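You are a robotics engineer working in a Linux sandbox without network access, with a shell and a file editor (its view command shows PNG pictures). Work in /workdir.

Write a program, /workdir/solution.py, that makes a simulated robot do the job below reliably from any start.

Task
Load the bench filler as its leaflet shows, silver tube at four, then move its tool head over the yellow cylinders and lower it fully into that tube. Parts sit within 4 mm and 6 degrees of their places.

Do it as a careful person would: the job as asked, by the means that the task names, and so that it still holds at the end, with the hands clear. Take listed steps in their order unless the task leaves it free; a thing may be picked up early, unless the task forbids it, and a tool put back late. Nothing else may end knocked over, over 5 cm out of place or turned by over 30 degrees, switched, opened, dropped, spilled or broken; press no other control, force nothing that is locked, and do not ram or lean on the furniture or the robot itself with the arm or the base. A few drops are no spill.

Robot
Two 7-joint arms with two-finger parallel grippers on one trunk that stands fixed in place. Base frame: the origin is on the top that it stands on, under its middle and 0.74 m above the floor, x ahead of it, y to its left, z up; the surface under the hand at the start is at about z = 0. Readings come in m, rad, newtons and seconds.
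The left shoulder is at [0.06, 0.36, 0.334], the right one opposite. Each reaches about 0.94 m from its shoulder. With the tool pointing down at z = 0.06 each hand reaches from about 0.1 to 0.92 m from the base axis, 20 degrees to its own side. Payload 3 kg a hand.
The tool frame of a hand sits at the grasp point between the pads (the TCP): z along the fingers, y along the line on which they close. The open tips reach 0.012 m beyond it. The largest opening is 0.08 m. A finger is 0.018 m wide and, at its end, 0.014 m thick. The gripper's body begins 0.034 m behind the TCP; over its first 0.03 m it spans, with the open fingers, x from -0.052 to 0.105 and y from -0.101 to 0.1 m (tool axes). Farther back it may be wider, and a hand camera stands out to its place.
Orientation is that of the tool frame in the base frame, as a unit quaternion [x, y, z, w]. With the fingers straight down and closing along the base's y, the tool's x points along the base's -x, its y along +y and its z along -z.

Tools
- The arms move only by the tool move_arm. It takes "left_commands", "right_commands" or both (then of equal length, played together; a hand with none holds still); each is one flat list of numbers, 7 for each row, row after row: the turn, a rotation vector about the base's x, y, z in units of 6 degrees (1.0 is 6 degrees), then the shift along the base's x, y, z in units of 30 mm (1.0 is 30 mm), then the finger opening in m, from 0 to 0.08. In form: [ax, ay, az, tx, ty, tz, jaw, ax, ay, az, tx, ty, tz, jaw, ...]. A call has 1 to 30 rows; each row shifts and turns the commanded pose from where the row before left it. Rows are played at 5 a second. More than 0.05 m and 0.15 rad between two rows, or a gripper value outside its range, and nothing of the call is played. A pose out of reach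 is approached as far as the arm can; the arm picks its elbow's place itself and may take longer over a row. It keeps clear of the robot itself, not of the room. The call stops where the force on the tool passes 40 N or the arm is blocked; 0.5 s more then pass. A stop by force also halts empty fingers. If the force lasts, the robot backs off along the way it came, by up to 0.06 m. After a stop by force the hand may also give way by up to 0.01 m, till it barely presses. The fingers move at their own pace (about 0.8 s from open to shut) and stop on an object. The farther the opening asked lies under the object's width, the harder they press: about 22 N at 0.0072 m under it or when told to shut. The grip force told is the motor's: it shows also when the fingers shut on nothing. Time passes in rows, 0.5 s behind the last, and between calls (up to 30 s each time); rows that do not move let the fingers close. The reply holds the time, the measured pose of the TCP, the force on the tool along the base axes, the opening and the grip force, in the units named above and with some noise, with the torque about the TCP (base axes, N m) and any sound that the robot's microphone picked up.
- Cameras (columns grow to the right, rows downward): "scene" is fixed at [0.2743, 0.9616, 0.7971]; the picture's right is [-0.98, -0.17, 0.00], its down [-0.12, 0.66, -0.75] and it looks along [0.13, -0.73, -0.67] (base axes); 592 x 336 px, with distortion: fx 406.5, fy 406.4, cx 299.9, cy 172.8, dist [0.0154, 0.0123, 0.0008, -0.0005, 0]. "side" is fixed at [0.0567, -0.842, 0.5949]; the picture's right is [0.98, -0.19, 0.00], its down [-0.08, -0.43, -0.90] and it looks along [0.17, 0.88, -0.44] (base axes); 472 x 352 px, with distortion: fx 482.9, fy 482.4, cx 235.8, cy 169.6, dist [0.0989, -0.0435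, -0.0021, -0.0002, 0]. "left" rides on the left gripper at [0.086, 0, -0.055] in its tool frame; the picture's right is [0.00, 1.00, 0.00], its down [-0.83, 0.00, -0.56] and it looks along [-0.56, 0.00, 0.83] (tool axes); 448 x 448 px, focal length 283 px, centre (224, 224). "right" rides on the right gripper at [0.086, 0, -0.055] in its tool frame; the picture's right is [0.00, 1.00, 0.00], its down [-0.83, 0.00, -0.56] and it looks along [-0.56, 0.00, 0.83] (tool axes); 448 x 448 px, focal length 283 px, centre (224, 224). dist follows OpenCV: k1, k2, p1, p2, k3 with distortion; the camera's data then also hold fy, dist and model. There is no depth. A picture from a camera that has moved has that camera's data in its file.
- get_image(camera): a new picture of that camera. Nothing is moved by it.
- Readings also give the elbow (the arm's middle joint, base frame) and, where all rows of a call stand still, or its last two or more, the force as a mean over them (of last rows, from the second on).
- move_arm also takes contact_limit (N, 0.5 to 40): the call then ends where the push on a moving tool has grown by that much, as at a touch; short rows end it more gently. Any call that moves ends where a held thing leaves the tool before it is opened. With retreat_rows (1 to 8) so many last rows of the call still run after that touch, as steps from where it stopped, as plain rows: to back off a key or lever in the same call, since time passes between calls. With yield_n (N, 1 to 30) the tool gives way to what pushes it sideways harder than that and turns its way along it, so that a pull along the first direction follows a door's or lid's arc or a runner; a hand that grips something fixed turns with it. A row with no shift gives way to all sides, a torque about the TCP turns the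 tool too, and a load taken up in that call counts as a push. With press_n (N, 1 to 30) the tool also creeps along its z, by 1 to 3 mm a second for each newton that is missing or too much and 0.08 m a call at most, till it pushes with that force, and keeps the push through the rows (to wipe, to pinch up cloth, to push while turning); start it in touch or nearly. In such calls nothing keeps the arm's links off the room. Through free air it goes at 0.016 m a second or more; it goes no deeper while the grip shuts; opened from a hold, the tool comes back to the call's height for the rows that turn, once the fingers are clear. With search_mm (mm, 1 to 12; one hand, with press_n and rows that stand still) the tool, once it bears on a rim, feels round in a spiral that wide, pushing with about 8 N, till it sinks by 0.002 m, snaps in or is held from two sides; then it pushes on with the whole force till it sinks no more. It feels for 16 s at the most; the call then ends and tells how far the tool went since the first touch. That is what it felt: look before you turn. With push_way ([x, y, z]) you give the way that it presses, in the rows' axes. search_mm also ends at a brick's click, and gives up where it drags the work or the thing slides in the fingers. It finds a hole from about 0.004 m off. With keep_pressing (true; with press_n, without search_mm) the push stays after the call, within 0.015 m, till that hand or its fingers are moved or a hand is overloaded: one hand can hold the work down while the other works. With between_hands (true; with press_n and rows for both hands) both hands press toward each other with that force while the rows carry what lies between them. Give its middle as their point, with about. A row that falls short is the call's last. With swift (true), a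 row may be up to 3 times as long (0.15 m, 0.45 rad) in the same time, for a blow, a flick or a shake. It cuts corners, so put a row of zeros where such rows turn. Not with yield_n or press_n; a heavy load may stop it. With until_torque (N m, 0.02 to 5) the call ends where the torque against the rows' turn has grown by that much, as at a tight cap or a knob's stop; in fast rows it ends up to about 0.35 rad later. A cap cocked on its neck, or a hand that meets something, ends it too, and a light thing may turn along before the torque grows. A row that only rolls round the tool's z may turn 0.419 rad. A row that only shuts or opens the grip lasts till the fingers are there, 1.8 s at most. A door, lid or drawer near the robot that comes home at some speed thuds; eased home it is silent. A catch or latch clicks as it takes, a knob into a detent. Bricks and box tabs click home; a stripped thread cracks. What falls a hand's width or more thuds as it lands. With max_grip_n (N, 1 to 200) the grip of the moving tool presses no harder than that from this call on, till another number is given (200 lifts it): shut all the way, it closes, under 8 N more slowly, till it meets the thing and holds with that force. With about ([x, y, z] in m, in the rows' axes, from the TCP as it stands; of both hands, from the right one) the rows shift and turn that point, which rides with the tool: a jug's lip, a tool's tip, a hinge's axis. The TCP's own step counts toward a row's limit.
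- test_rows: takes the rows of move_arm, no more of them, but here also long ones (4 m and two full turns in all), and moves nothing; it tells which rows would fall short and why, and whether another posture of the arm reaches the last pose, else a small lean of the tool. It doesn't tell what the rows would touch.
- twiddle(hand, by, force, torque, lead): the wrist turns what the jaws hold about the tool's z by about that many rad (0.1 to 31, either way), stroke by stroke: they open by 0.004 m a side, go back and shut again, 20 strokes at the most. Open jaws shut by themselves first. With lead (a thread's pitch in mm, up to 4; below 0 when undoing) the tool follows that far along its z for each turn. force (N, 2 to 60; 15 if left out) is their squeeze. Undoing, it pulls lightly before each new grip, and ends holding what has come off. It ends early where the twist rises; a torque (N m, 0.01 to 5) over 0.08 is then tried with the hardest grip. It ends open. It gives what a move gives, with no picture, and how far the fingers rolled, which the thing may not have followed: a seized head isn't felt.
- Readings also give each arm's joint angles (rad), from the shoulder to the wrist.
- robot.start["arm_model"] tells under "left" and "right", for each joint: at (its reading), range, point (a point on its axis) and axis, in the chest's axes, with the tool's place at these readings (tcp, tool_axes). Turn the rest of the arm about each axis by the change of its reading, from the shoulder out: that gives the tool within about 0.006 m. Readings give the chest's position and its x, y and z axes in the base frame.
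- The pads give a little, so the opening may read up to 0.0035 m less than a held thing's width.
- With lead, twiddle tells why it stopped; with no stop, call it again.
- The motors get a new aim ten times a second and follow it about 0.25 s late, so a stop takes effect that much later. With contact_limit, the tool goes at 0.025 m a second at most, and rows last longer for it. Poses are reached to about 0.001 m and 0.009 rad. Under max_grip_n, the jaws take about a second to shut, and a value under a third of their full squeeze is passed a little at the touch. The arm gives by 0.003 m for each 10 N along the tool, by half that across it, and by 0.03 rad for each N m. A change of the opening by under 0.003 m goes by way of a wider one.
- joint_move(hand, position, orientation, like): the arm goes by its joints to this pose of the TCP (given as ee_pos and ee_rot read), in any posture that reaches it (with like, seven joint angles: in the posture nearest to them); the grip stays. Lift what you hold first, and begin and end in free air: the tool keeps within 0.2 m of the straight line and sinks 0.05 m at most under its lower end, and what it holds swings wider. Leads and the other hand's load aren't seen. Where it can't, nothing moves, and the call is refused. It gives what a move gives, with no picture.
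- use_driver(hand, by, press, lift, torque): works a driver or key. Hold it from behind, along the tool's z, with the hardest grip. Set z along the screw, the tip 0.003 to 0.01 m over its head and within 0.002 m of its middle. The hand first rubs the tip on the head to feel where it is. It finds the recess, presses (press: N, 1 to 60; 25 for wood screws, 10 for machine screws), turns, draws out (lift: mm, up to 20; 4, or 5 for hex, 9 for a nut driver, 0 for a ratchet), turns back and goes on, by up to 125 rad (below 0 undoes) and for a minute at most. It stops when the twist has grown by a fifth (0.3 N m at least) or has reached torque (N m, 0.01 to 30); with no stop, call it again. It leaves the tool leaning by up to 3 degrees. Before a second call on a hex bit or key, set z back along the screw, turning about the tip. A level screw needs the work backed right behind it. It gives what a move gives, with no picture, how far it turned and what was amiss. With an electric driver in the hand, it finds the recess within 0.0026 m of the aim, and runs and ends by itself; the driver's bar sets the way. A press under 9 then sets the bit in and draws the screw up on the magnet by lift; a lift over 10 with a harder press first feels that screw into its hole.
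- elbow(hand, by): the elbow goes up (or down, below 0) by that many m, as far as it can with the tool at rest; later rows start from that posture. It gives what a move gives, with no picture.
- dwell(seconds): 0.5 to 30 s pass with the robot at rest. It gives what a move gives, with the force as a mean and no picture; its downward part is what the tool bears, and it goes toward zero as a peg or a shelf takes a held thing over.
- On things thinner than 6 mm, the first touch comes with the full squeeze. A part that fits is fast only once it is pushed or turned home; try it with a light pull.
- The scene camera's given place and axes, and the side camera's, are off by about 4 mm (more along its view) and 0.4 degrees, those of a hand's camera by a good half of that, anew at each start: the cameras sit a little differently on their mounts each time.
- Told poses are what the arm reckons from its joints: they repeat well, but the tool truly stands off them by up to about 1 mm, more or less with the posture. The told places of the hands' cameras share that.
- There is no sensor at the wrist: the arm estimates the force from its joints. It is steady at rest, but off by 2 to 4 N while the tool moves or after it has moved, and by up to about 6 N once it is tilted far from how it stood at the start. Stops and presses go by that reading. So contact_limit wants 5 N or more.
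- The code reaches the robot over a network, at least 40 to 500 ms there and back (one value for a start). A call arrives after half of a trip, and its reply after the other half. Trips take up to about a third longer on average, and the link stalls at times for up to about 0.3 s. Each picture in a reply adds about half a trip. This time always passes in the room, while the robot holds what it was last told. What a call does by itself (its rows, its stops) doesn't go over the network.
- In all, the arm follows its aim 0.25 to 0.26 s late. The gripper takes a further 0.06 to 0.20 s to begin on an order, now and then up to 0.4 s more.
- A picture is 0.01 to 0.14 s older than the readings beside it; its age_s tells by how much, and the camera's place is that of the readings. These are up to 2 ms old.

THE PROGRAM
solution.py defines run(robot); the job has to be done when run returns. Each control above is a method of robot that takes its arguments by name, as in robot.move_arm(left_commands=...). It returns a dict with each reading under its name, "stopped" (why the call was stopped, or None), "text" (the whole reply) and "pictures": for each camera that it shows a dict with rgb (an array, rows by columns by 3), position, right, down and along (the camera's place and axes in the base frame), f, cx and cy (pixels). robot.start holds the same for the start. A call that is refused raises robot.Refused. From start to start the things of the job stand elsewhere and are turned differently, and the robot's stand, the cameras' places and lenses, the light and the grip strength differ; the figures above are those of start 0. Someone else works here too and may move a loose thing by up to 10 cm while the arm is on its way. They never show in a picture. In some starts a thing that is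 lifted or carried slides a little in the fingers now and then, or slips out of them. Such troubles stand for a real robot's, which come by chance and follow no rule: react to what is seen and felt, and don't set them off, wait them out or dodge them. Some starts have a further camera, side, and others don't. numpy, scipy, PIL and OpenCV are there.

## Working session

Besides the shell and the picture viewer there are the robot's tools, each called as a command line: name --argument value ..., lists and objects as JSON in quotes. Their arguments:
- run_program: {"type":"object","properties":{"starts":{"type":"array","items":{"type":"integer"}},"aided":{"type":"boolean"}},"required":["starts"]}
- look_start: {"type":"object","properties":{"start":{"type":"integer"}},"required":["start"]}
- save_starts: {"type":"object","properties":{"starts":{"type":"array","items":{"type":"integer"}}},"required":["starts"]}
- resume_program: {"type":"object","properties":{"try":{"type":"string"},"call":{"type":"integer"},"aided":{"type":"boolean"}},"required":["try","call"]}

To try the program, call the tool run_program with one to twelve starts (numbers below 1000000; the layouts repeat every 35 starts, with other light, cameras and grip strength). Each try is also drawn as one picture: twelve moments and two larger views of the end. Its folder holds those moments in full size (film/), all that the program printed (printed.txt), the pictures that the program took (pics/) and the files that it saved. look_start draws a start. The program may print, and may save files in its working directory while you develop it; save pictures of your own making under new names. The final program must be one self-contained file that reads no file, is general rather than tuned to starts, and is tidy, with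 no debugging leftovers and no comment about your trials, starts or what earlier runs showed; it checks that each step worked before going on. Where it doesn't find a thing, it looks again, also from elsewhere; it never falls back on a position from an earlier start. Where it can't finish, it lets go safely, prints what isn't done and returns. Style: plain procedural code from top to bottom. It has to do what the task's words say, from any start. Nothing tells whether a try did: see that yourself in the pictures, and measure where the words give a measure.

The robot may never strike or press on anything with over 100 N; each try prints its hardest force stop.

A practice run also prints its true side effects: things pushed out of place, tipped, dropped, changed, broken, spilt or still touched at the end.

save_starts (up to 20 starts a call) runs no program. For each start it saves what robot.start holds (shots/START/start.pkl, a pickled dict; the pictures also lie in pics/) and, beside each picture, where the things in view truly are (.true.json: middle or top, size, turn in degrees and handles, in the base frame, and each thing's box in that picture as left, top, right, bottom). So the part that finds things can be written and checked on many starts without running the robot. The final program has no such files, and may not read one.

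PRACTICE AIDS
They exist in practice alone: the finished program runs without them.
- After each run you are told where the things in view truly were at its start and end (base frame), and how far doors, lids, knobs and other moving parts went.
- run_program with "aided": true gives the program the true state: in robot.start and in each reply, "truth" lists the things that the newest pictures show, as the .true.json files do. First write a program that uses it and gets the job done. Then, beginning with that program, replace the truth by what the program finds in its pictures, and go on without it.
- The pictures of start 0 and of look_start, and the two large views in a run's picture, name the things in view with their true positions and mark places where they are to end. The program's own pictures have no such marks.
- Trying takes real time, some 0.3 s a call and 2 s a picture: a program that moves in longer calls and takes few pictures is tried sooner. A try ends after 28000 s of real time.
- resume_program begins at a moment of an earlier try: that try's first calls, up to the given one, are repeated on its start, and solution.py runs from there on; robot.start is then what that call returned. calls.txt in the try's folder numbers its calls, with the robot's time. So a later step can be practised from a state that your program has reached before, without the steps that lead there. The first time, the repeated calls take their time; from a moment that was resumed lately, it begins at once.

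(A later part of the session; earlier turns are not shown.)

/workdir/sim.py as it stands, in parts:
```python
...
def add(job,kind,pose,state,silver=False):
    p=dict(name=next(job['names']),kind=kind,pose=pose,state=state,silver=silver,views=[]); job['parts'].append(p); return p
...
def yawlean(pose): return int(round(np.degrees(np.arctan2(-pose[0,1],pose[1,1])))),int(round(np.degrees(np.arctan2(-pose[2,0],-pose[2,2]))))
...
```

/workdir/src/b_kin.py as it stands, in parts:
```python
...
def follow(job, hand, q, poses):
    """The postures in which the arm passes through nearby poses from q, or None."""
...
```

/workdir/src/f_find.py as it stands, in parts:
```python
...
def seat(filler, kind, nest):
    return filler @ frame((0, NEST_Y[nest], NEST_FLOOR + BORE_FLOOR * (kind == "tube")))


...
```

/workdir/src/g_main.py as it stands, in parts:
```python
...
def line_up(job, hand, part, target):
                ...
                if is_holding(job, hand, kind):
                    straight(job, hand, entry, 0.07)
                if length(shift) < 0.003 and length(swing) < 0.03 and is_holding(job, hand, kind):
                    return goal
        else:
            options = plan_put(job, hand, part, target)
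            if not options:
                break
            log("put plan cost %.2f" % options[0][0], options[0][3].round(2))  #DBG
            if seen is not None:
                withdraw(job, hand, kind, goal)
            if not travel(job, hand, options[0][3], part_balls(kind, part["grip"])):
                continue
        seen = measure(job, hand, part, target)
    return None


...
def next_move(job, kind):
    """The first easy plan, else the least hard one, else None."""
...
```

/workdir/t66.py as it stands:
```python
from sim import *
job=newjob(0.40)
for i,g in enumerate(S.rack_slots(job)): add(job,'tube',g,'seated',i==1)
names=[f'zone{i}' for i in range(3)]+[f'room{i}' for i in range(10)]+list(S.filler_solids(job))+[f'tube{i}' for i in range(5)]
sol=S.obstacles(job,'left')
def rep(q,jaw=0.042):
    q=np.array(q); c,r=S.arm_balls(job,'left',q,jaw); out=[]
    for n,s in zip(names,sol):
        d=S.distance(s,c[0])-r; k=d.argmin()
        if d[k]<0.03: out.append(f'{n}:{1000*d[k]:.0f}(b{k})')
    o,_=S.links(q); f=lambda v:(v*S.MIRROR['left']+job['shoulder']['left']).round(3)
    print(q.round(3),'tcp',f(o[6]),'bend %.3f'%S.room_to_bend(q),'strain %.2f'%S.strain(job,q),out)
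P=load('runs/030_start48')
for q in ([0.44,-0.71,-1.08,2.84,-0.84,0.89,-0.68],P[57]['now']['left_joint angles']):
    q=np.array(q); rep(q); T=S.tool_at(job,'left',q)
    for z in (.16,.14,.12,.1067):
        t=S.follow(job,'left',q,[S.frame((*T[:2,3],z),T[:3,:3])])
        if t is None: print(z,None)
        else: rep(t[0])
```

```bash
cd /workdir; cat src/e_see.py; cat st.py; python st.py '030*'
```

```text
# ---------------------------------------------------------------- pictures

def camera_pose(job, hand, picture):
    """A hand camera's pose as it is told, but tied to the place that is read for the tool."""
    axes = np.column_stack([picture["right"], picture["down"], picture["along"]])
    return frame(tool(job, hand)[:3, 3] + axes @ CAMERA[:3, :3].T @ CAMERA[:3, 3], axes)


def finger_solids(pose, jaw):
    return [box(pose, (-x, x), sorted((s * (jaw / 2 + y0), s * (jaw / 2 + y1))), z)
            for s in (-1, 1) for x, y0, y1, z in ((0.0095, -0.001, 0.015, (-0.009, 0.013)),
                                                  (0.0105, 0.002, 0.021, (-0.02, -0.005)),
                                                  (0.011, 0.008, 0.028, (-0.045, -0.014)))]


def shoot(job, hand):
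    """A picture from a hand's camera, with the channels in which edges are sought."""
    job["now"] = job["robot"].dwell(seconds=0.5)
    picture = job["robot"].get_image(camera=hand)["pictures"][hand]
    colour = np.sqrt(cv2.GaussianBlur(np.asarray(picture["rgb"], np.float32), (0, 0), 0.7) / 128)
    red, green, blue = np.moveaxis(colour, 2, 0)
    light = colour.mean(axis=2)
    return {"hand": hand, "joints": joints(job, hand),
            "pose": camera_pose(job, hand, picture) @ job["mount"][hand],
            "f": picture["f"], "centre": np.array([picture["cx"], picture["cy"]]) - 0.5,
            "fingers": finger_solids(tool(job, hand), opening(job, hand)),
            "colour": colour, "light": light, "dark": -light, "white": np.percentile(light, 70),
            "yellow": np.minimum(red, green) - blue, "red": red - np.maximum(green, blue)}


def project(view, points):
    local = apply(inverse(view["pose"]), points)
    return view["centre"] + view["f"] * local[..., :2] / np.maximum(local[..., 2:], 0.01)


def on_level(view, pixels, height):
    """Where the lines of sight through pixels meet a level plane."""
    flat = (np.asarray(pixels, float) - view["centre"]) / view["f"]
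    rays = flat @ view["pose"][:3, :2].T + view["pose"][:3, 2]
    eye = view["pose"][:3, 3]
    return eye + rays * (height - eye[2]) / np.minimum(rays[..., 2:], -1e-3)


def in_picture(view, pixels, border=2):
    size = np.array(view["light"].shape[::-1])
    return np.all((pixels >= border) & (pixels <= size - 1 - border), axis=-1)


def sample(image, pixels):
    if image.ndim == 3:
        return np.stack([sample(image[..., k], pixels) for k in range(image.shape[2])], axis=-1)
    return ndimage.map_coordinates(image, [pixels[..., 1], pixels[..., 0]], order=1, mode="nearest")


def hidden(eye, points, solids):
    """Which of the points lie in or behind one of the solids."""
    covered = np.zeros(len(points), bool)
    for solid in solids:
        to_solid, half, rounding = solid
        start = apply(to_solid, eye)
        size = half + [rounding, rounding, 0]
        t = (np.array([[-size], [size]]) - start) / (apply(to_solid, points) - start + 1e-12)
        first = np.maximum(t.min(axis=0).max(axis=1), 0)
        last = np.minimum(t.max(axis=0).min(axis=1), 1)
        hit = first < last
        if hit.any():
            shares = np.linspace(first[hit], last[hit], 9)[..., None]
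            covered[hit] |= distance(solid, eye + shares * (points[hit] - eye)).min(axis=0) < 0
    return covered


def visible(view, points, solids):
    return (in_picture(view, project(view, points))
            & ~hidden(view["pose"][:3, 3], points, solids + view["fingers"]))


# ---------------------------------------------------------------- fitting shapes to edges

HUE = 0.18


def block(x, y, z):
    return np.array(list(itertools.product(x, y, z)), float)


def lathe(*rings):
    """The corners of a round piece, given as (radius, height) pairs."""
    angles = np.linspace(0, 2 * np.pi, 40, endpoint=False)
    return np.array([(r * np.cos(a), r * np.sin(a), z) for r, z in rings for a in angles])


def both(half, middle=0.0):
    return middle - half, middle + half


def bevelled(middle, half, bevel):
    return np.vstack([block(*map(both, half - less, middle)) for less in bevel * (1 - np.eye(3))])


LABEL_PIECES = [block(both(0.0066), both(0.0082), [0]) + label for label in LABELS]
DIVIDER_PIECES = [block(both(0.029), both(0.0072, y * PITCH), [0.0223]) for y in np.arange(-1.5, 2)]
HOLDER_PIECES = [bevelled((0, 0, 0.005), (0.02785, 0.02785, 0.00445), 0.00115),
                 lathe((0.02275, 0.009), (0.02275, 0.0681), (0.02185, HOLDER_HEIGHT))]
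TUBE_PIECES = [lathe((0.0128, 0), (0.0128, 0.09), (NECK_RADIUS, 0.0945)),
               lathe((NECK_RADIUS, 0.09), (NECK_RADIUS, TUBE_HEIGHT))]
MOUTH = lathe((NECK_RADIUS - 0.001, TUBE_HEIGHT))

# A shape lists channels, each with the convex pieces that together stand out in it. Where two
# outlines run close together, the first one counts.
SHAPES = {
    "labels": {"light": LABEL_PIECES},
    "tray": {"light": LABEL_PIECES + DIVIDER_PIECES},
    "holder": {"yellow": HOLDER_PIECES},
    "sunk holder": {"yellow": [np.maximum(corners, [-1, -1, 0.0066]) for corners in HOLDER_PIECES]},
    "tube": {"dark": [MOUTH], "colour": TUBE_PIECES},
    "glossy tube": {"dark": [MOUTH], "gloss": TUBE_PIECES},
    "held tube": {"colour": TUBE_PIECES, "dark": [MOUTH]},
    "handle": {"red": [bevelled((HANDLE_X, 0, HANDLE_Z), (0.0225, 0.0105, 0.0095), 0.0025)]},
}


def outline(view, pose, pieces, solids, taken):
    """Points on the pieces' visible outline, away from the taken pixels, and its normals there."""
    eye = apply(inverse(pose), view["pose"][:3, 3])
    points, normals, hulls = [np.zeros((0, 3))], [np.zeros((0, 2))], []
    for corners in pieces:
        if np.ptp(corners[:, 2]) == 0 and unit(eye - corners[0])[2] < 0.25:
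            continue
        pixels = project(view, apply(pose, corners))
        order = cv2.convexHull(pixels.astype(np.float32), returnPoints=False)[:, 0]
        order = np.append(order, order[0])
        sides = np.diff(pixels[order], axis=0)
        outward = unit(sides)[:, ::-1] * [1, -1]
        way = np.append(0, np.cumsum(length(sides)))
        count = int(np.clip(way[-1] / 2, 8, 300))
        at = np.interp((np.arange(count) + 0.5) * way[-1] / count, way, np.arange(len(way)))
        side = np.minimum(at.astype(int), len(sides) - 1)
        first, second = corners[order[side]], corners[order[side + 1]]
        points.append(first + (at - side)[:, None] * (second - first))
        normals.append(outward[side])
        hulls.append((outward, np.sum(outward * pixels[order[:-1]], axis=1)))
    points, normals = np.vstack(points), np.vstack(normals)
    keep = visible(view, apply(pose, points), solids)
    beyond = project(view, apply(pose, points)) + normals
    keep &= np.all(length(beyond[:, None] - taken) > 6, axis=1)
    for outward, limits in hulls:
        keep &= np.any(beyond @ outward.T > limits, axis=1)
    return points[keep], normals[keep]


def edges(image, pixels, normals, reach, glossy):
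    """How far along each normal the image falls most (in colour: changes most), and how much.

    A glossy thing has strong edges within it, and a faint outline that is calm outside.
    """
    steps = np.arange(-reach - 0.5, reach + 0.6, 0.5)
    spots = pixels[:, None] + steps[:, None] * normals[:, None]
    fall = sum(sample(image, spots - normals[:, None] + aside)
               - sample(image, spots + normals[:, None] + aside)
               for s in (-0.8, 0.8) for aside in [normals[:, None, ::-1] * [s, -s]]) / 2
    if image.ndim == 3:
        fall = length(fall)
    before, here, after = fall[:, :-2], fall[:, 1:-1], fall[:, 2:]
    peaks = np.where((here > before) & (here >= after), np.maximum(here, 0), 0)
    merit = np.sqrt(peaks)
    if glossy:
        outside = np.minimum(np.arange(here.shape[1])[:, None] + np.arange(4, 10), here.shape[1] - 1)
        merit = np.minimum(peaks, 0.1) / (0.03 + np.abs(here[:, outside]).max(axis=2))
        peaks = 1.6 * peaks
    best = np.arange(len(pixels)), np.argmax(merit / (1 + (steps[1:-1] / reach) ** 2), axis=1)
    bend = np.minimum(before + after - 2 * here, -1e-6)
    return steps[1:-1][best[1]] + np.clip((before - after) / bend / 4, -0.3, 0.3)[best], peaks[best]


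def misfit(view, shape, poses, solids, reach):
    """A row for each point of a shape's outline at the first of the poses.

    It tells how far the point moves outward in each further pose, its normal, how far out the
    picture's edge lies, and how plain that is. Hue is blurred in the pictures, so the shortest
    reach goes by the whole colour.
    """
    rows, pixels = [], np.zeros((0, 2))
    for channel, pieces in SHAPES[shape].items():
        points, normals = outline(view, poses[0], pieces, solids, pixels)
        pixels, *moved = [project(view, apply(pose, points)) for pose in poses]
        sharp = reach <= 3 and channel in ("yellow", "red")
        image = view["colour" if sharp or channel == "gloss" else channel]
        offset, contrast = edges(image, pixels, normals, reach, channel == "gloss")
        if sharp:
            contrast *= ((sample(view[channel], pixels - 3 * normals) > HUE)
                         & (sample(view[channel], pixels + 3 * normals) < HUE + 0.05))
        rows.append(np.column_stack([*np.sum((moved - pixels) * normals, axis=2), normals, offset,
                                     np.clip((contrast - 0.03) / 0.07, 0, 1)]))
    return np.vstack(rows)


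def fit(views, shape, pose, spread, solids, reaches=(9, 6, 4, 3, 3), pivot=np.eye(4)):
    """The pose near a guess that the pictures show, and the share of its outline that fits.

    The spread tells how far the guess may be off, as a shift and a turn of the pivot, a frame
    in the shape. Each round seeks edges within its reach in pixels. The outline may be a little
    wider or narrower, and each picture after the first a little out of place.
    """
    spread = np.concatenate([spread, [0.3, 1e-4, 1e-4], [0.25, 0.25] * (len(views) - 1)])
    x = 0 * spread
    for reach in reaches:
        poses = [nudged(pose @ pivot, x[:6] + step) @ inverse(pivot)
                 for step in 1e-5 * np.eye(7, 6, -1)]
        rows = [misfit(view, shape, poses, solids, reach) for view in views]
        normals, rows = block_diag(*[some[:, 6:8] for some in rows]), np.vstack(rows)
        slopes = np.column_stack([rows[:, :6] / 1e-5, np.ones(len(rows)), normals])
        misses, trust, step = rows[:, 8] - slopes[:, 6:] @ x[6:], rows[:, 9], 0 * x
        for scale in np.geomspace(reach, reach / 4, 5):
            weighted = slopes.T * trust / (1 + ((misses - slopes @ step) / scale) ** 2) ** 2
            step = np.linalg.solve(weighted @ slopes + np.diag(2 / spread ** 2),
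                                   weighted @ misses - 2 * x / spread ** 2)
        x += step
    matched = np.sqrt(trust) * np.clip(1.6 - np.abs(misses - slopes @ step), 0, 1)
    rarity = np.sum(normals @ normals.T > 0.95, axis=1) ** -0.5
    return (nudged(pose @ pivot, x[:6]) @ inverse(pivot),
            min(matched.sum() / max(len(trust), 30), matched @ rarity / max(rarity.sum(), 1)))


def peaks_of(image, size, count):
    """The pixels of the highest local maxima."""
    rows, columns = np.nonzero(image == ndimage.maximum_filter(image, size))
    order = np.argsort(-image[rows, columns])[:count]
    return np.column_stack([columns, rows])[order]


def spot_filler(view):
    """The filler's pose, from five white labels in a row beside five dark nests, or None."""
    blur = 0.0035 * view["f"] / (view["pose"][2, 3] - LABEL_Z)
    light = cv2.GaussianBlur(view["light"], (0, 0), blur)
    peaks = peaks_of(light - cv2.GaussianBlur(light, (0, 0), 2 * blur), int(4 * blur), 250)
    spots = on_level(view, peaks, LABEL_Z)
    black = np.vstack([LABELS + by for by in ((-LABEL_X, 0, 0), (0, -0.022, 0), (0, 0.022, 0))])
    best, found = 1.05, None
    for a, b in spots[np.argwhere(np.abs(length(spots[:, None] - spots) - 4 * PITCH) < 0.018)]:
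        pose = frame((a + b) / 2, turn(2, np.arctan2(b[0] - a[0], a[1] - b[1]))) @ frame(-LABELS[2])
        stretch = [1, length(a - b) / (4 * PITCH), 1]
        contrast = (sample(light, project(view, apply(pose, LABELS * stretch))).min()
                    / sample(light, project(view, apply(pose, black * stretch))).max())
        if contrast > best:
            best, found = contrast, pose
    if found is None:
        return None
    spread = [0.005, 0.005, 0.01, 0.02, 1e-4, 0.03]
    found, share = fit([view], "labels", found, spread, [], (2 * blur, 2 * blur, 3, 3))
    log("filler contrast %.2f share %.2f" % (best, share))  #DBG
    return found if share > 0.7 else None


def fit_mounts(sightings):
    """How the cameras truly sit on the hands, and the filler's pose, from (view, filler) pairs."""
    def unpack(x):
        return ({"left": nudged(np.eye(4), x[:6]), "right": nudged(np.eye(4), x[6:12])},
                nudged(upright(sightings[0][1], 0.0), x[12:18]))

    def misses(x):
        mounts, filler = unpack(x)
        pixels = [project({**view, "pose": shifted(view["pose"], arm_error) @ mounts[view["hand"]]},
                          apply(filler, LABELS)) - project(view, apply(seen, LABELS))
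                  for (view, seen), arm_error in zip(sightings, x[18:].reshape(-1, 3))]
        return np.append(np.ravel(pixels) / 0.15, x / spread)

    spread = np.array([0.0025, 0.0025, 0.005, 0.004, 0.004, 0.004] * 2
                      + [0.02, 0.02, 0.0006, 0.001, 0.001, 0.05] + [0.0003] * 3 * len(sightings))
    x = least_squares(misses, 0 * spread, x_scale=spread).x
    log("mounts", (1000 * x[[0, 1, 2, 6, 7, 8]]).round(1), np.degrees(x[[3, 4, 5, 9, 10, 11]]).round(2), "rms %.2f" % (0.15 * misses(x)[:-len(x)].std()), unpack(x)[1][:3, 3], np.degrees(unpack(x)[1][1, 0]).round(2))  #DBG
    return unpack(x)


def spot_leaflet(job, view):
    """The pose of the cream card behind the filler, at the middle of its foot, or None."""
    def warmth(inset):
        corners = block([0], both(CARD_WIDTH / 2 - inset), (inset, CARD_LENGTH)) @ turn(1, -CARD_LEAN)
        rim = np.vstack(np.linspace(corners[[0, 0, 2]], corners[[1, 2, 3]], 22)[1:-1])
        points = np.vstack([apply(pose, rim) for pose in poses])
        red, green, blue = sample(view["colour"], project(view, points)).T
        return np.where(visible(view, points, [filler_solids(job)["rail"]]),
                        (red - blue) / (green + 0.01), np.nan).reshape(len(poses), -1)

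    place = np.array([LEAFLET_X, LEAFLET_Y, 0])
    for scale in (1, 0.5, 0.25, 0.1):
        places = place + scale * job["random"].normal(0, (0.02, 0.05, 0.05), (600, 3))
        poses = [job["filler"] @ frame((x, y, 0), turn(2, yaw)) for x, y, yaw in places]
        margin = 0.002 + 0.014 * scale
        plain = np.nan_to_num(np.clip((warmth(margin) - warmth(-margin)) / 0.04, -1, 1)).mean(axis=1)
        place = places[np.argmax(plain)]
    log("leaflet", apply(poses[np.argmax(plain)], (0.0965, 0, 0)), np.degrees(place[2]).round(1), "plain %.2f" % plain.max())  #DBG
    return poses[np.argmax(plain)] if plain.max() > 0.4 else None


def spot_head(job, view):
    """Reads the carriage's place and the head's depth from the red handle; returns success."""
    red = cv2.GaussianBlur(np.float32(view["red"] > HUE + 0.07), (0, 0), 12)
    to_filler = inverse(job["filler"])
    eye = apply(to_filler, view["pose"][:3, 3])
    for point in apply(to_filler, on_level(view, peaks_of(red, 25, 3), HANDLE_Z)):
        _, y, z = eye + (point - eye) * (HANDLE_X - eye[0]) / (point[0] - eye[0])
        if abs(z - HANDLE_Z + HEAD_STROKE / 2) < HEAD_STROKE:
            pose, share = fit([view], "handle", job["filler"] @ frame((0, y, z - HANDLE_Z)),
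                              [1e-5, 0.01, 0.01, 1e-5, 1e-5, 1e-5], [])
            log("head", (to_filler @ pose)[1:3, 3], "share %.2f" % share)  #DBG
            if share > 0.6:
                job["carriage"], job["lowered"] = (to_filler @ pose)[1:3, 3] * [1, -1]
                return True
    return False


import sys,glob,re
tot={}
for d in sorted(glob.glob('runs/'+sys.argv[1])):
    try: L=open(d+'/log.txt').read().split('\n')
    except: continue
    c={'holder':[0,0],'tube':[0,0]}
    for l in L:
        m=re.match(r'\[(\d+) (\d+) p-?\d+\] +(\w+) (\w+)',l)
        if not m: continue
        if m[3]=='CARRY': c[m[4]][0]+=1
        if m[3]=='LOST': c[m[4]][1]+=1
    try: p=open(d+'/printed.txt').read()[:20].strip()
    except: p=''
    print(d[5:],c['holder'],c['tube'],p.replace('\n',' '))
030_start48 [6, 0] [45, 0] Not done: setting th
030_start49 [6, 1] [8, 2] Done: the filler is
030_start50 [6, 0] [5, 0] Done: the filler is
030_start51 [9, 1] [5, 0] Done: the filler is
030_start52 [5, 0] [5, 0] Done: the filler is
030_start53 [6, 0] [5, 0] Done: the filler is
030_start54 [5, 0] [6, 1] Done: the filler is
030_start55 [5, 0] [5, 0] Done: the filler is
030_start56 [5, 0] [5, 0] Done: the filler is
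030_start57 [5, 0] [5, 0] Done: the filler is
030_start58 [6, 0] [5, 0] Done: the filler is
030_start59 [6, 1] [7, 1] Done: the filler is
```

```bash
cd /workdir; cat > t68.py <<'E'
exec(open('t66.py').read().split("P=load")[0])
print(job['range'])
for n in range(1,6): add(job,'holder',S.seat(job['filler'],'holder',n),'seated')
job['busy']='left'
for k in range(5):
    plan=S.next_move(job,'tube')
    if not plan: print('none'); break
    print('cost %.2f'%plan['cost'],plan['pose'][:3,3],yawlean(plan['pose'])); rep(plan['hover']); t=S.follow(job,'left',plan['hover'],[plan['pose']]); rep(t[0])
    job['trouble'].append(('left',plan['hover']))
E
python t68.py; grep -h "CARRY tube" runs/02[3-9]_start{0,12,13}/log.txt runs/01[89]_start{0,12,13}/log.txt 2>/dev/null | cut -c1-200 | head -20
```

```text
[[-2.8623  2.8623]
 [-1.7279  1.7279]
 [-2.8623  2.8623]
 [ 0.1047  3.0369]
 [-2.8623  2.8623]
 [-0.576   3.1241]
 [-3.6477  2.0769]]
cost 2.92 [0.239 0.52  0.107] (-150, 30)
[ 0.209 -0.612 -0.947  2.809 -0.487  1.342 -2.86 ] tcp [0.239 0.52  0.192] bend 0.153 strain 0.18 ['hopper:8(b56)', 'funnel:24(b47)', 'handle:29(b17)']
[ 0.451 -0.269 -1.229  2.857 -0.418  0.96  -2.973] tcp [0.239 0.52  0.107] bend 0.037 strain 0.32 ['hopper:19(b10)', 'tube0:7(b81)', 'tube1:9(b37)', 'tube2:26(b77)']
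cost 2.29 [0.355 0.52  0.107] (45, -20)
[ 0.713 -0.68  -1.291  2.635 -0.563  1.176  0.734] tcp [0.355 0.52  0.192] bend 0.248 strain 0.33 ['hopper:19(b77)', 'funnel:25(b46)']
[ 1.022 -0.547 -1.69   2.665 -0.623  0.9    0.71 ] tcp [0.355 0.52  0.107] bend 0.199 strain 0.54 ['hopper:17(b10)', 'tube1:18(b81)', 'tube2:8(b87)', 'tube3:10(b91)']
cost 2.77 [0.355 0.52  0.107] (-45, 0)
[ 0.509 -0.803 -1.148  2.832 -0.926  0.962 -0.622] tcp [0.355 0.52  0.192] bend 0.079 strain 0.38 ['hopper:14(b64)', 'funnel:27(b55)', 'handle:30(b31)']
[ 0.799 -0.526 -1.556  2.836 -1.082  0.605 -0.543] tcp [0.355 0.52  0.107] bend 0.024 strain 0.95 ['handle:26(b65)', 'tube1:16(b92)', 'tube2:8(b79)', 'tube3:16(b82)']
cost 3.51 [0.239 0.52  0.107] (165, -20)
[-0.367 -0.286 -0.731  2.77  -2.84  -0.528 -1.603] tcp [0.239 0.52  0.192] bend 0.256 strain 7.60 ['zone0:24(b70)']
[ 0.682 -0.274 -1.879  2.794 -2.777 -0.244 -1.828] tcp [0.239 0.52  0.107] bend 0.094 strain 4.59 ['zone0:24(b70)', 'tube0:8(b80)']
cost 3.66 [0.355 0.52  0.107] (-150, 30)
[-2.194  0.681  1.699  2.501 -0.551  1.395 -2.606] tcp [0.355 0.52  0.192] bend 0.364 strain 0.64 ['column:21(b17)', 'hopper:16(b17)', 'funnel:10(b17)', 'bracket:25(b17)']
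[-1.933  0.659  1.347  2.523 -0.656  1.182 -2.593] tcp [0.355 0.52  0.107] bend 0.352 strain 0.47 ['far post:20(b32)', 'column:21(b17)', 'hopper:28(b10)', 'tube1:25(b87)', 'tube2:7(b78)', 'tube3:9(b37)', 'tube4:26(b77)']
[192 357 p43] CARRY tube 9 left cost 2.55 [0.2391 0.5206 0.1071] [-0.24 -0.24 -0.94] to [ 0.3601 -0.0071  0.028 ] [ 0.36 -1.22 -1.24  2.86 -0.89  1.56  0.84]
[222 422 p50] CARRY tube 10 left cost 2.53 [0.2388 0.5207 0.1071] [-0.24 -0.24 -0.94] to [ 0.3601 -0.0071  0.028 ] [ 0.36 -1.23 -1.24  2.86 -0.89  1.56  0.84]
[255 495 p57] CARRY tube 11 right cost 2.64 [0.2237 0.1795 0.017 ] [ 0.  0. -1.] to [0.2875 0.0648 0.0131] [ 1.36  0.41 -0.08  2.17  0.06  0.56  1.67]
[278 547 p61] CARRY tube 11 right cost 1.77 [0.1855 0.0647 0.0171] [-0.  0. -1.] to [ 0.3601 -0.0071  0.028 ] [ 1.18  0.16  0.1   2.59 -0.04  0.39  1.31]
[333 679 p75] CARRY tube 7 left cost 1.30 [0.3552 0.5202 0.1071] [-0.  0. -1.] to [ 0.3601 -0.0071  0.028 ] [ 0.41 -0.69 -1.05  2.85 -0.81  0.87 -0.71]
[368 762 p82] CARRY tube 21 left cost 2.14 [0.1657 0.0424 0.017 ] [ 0.42 -0.01 -0.91] to [ 0.3601 -0.0071  0.028 ] [ 0.59 -0.07  0.7   2.87 -1.12  0.41 -0.8 ]
[393 818 p87] CARRY tube 8 left cost 1.01 [0.2971 0.5204 0.1071] [ 0.   -0.5  -0.87] to [0.36   0.0689 0.0281] [-0.54 -0.35 -0.27  2.81  0.31  1.07  0.59]
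[427 897 p94] CARRY tube 26 left cost 2.40 [0.2035 0.0705 0.017 ] [-0.  0. -1.] to [0.36   0.0689 0.0281] [ 0.53 -0.12  0.66  2.96  0.25  0.28  1.  ]
[450 957 p98] CARRY tube 6 left cost 1.31 [0.4132 0.5203 0.1071] [ 0.35 -0.35 -0.87] to [0.3599 0.1449 0.0281] [-0.45 -0.24 -0.1   2.77  0.86  0.66  1.1 ]
[648 1514 p141] CARRY tube 55 right cost 3.70 [0.2729 0.2568 0.017 ] [ 0.  0. -1.] to [0.2875 0.0648 0.0131] [ 1.01  0.63  0.24  1.81 -0.22  0.73  1.87]
[672 1574 p145] CARRY tube 55 right cost 2.19 [0.1855 0.0647 0.0171] [-0.  0. -1.] to [0.3599 0.1449 0.0281] [ 1.18  0.16  0.1   2.59 -0.04  0.39  1.31]
[694 1618 p149] CARRY tube 5 left cost 1.24 [0.4713 0.5203 0.1071] [-0.17 -0.3  -0.94] to [0.3598 0.2209 0.0281] [-0.36  0.05 -0.08  2.36  0.23  1.03  0.46]
[749 1749 p162] CARRY tube 61 left cost 3.21 [0.5533 0.5856 0.017 ] [-0. -0. -1.] to [0.2587 0.1146 0.0131] [-0.13  0.38 -0.28  2.25  0.2   0.54 -0.27]
[774 1832 p166] CARRY tube 61 left cost 2.87 [0.209  0.0253 0.017 ] [ 0.35  0.62 -0.71] to [0.3598 0.2969 0.0281] [ 0.92  0.3   0.44  2.41 -0.64  1.22 -0.23]
[173 310 p33] CARRY tube 8 left cost 1.31 [0.3554 0.5201 0.107 ] [-0. -0. -1.] to [ 0.3601 -0.0072  0.028 ] [ 0.4  -0.73 -1.01  2.84 -0.78  0.93 -0.71]
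[192 350 p35] CARRY tube 14 left cost 4.25 [0.1627 0.0571 0.017 ] [-0. -0. -1.] to [0.3599 0.1448 0.028 ] [ 1.81 -0.21 -0.68  2.97 -0.37  0.36  1.5 ]
[215 400 p39] CARRY tube 9 left cost 1.40 [0.4134 0.5202 0.107 ] [-0.24 -0.24 -0.94] to [ 0.3601 -0.0072  0.028 ] [ 1.41  0.31 -1.89  2.48  0.41  1.16  0.  ]
[237 444 p41] CARRY tube 10 left cost 0.66 [0.4715 0.5203 0.107 ] [-0.3  -0.17 -0.94] to [ 0.3601 -0.0072  0.028 ] [-0.11  0.06 -0.28  2.3   0.07  1.13  0.09]
[256 486 p43] CARRY tube 6 left cost 2.33 [0.2392 0.52   0.107 ] [-0.24 -0.24 -0.94] to [ 0.3601 -0.0072  0.028 ] [ 0.35 -1.23 -1.19  2.85 -0.85  1.59  0.83]
[348 746 p66] CARRY tube 7 left cost 1.22 [0.2982 0.52   0.107 ] [-0.17 -0.3  -0.94] to [0.36   0.0688 0.028 ] [ 0.2  -0.65 -0.93  2.8  -0.38  1.13  0.74]
```

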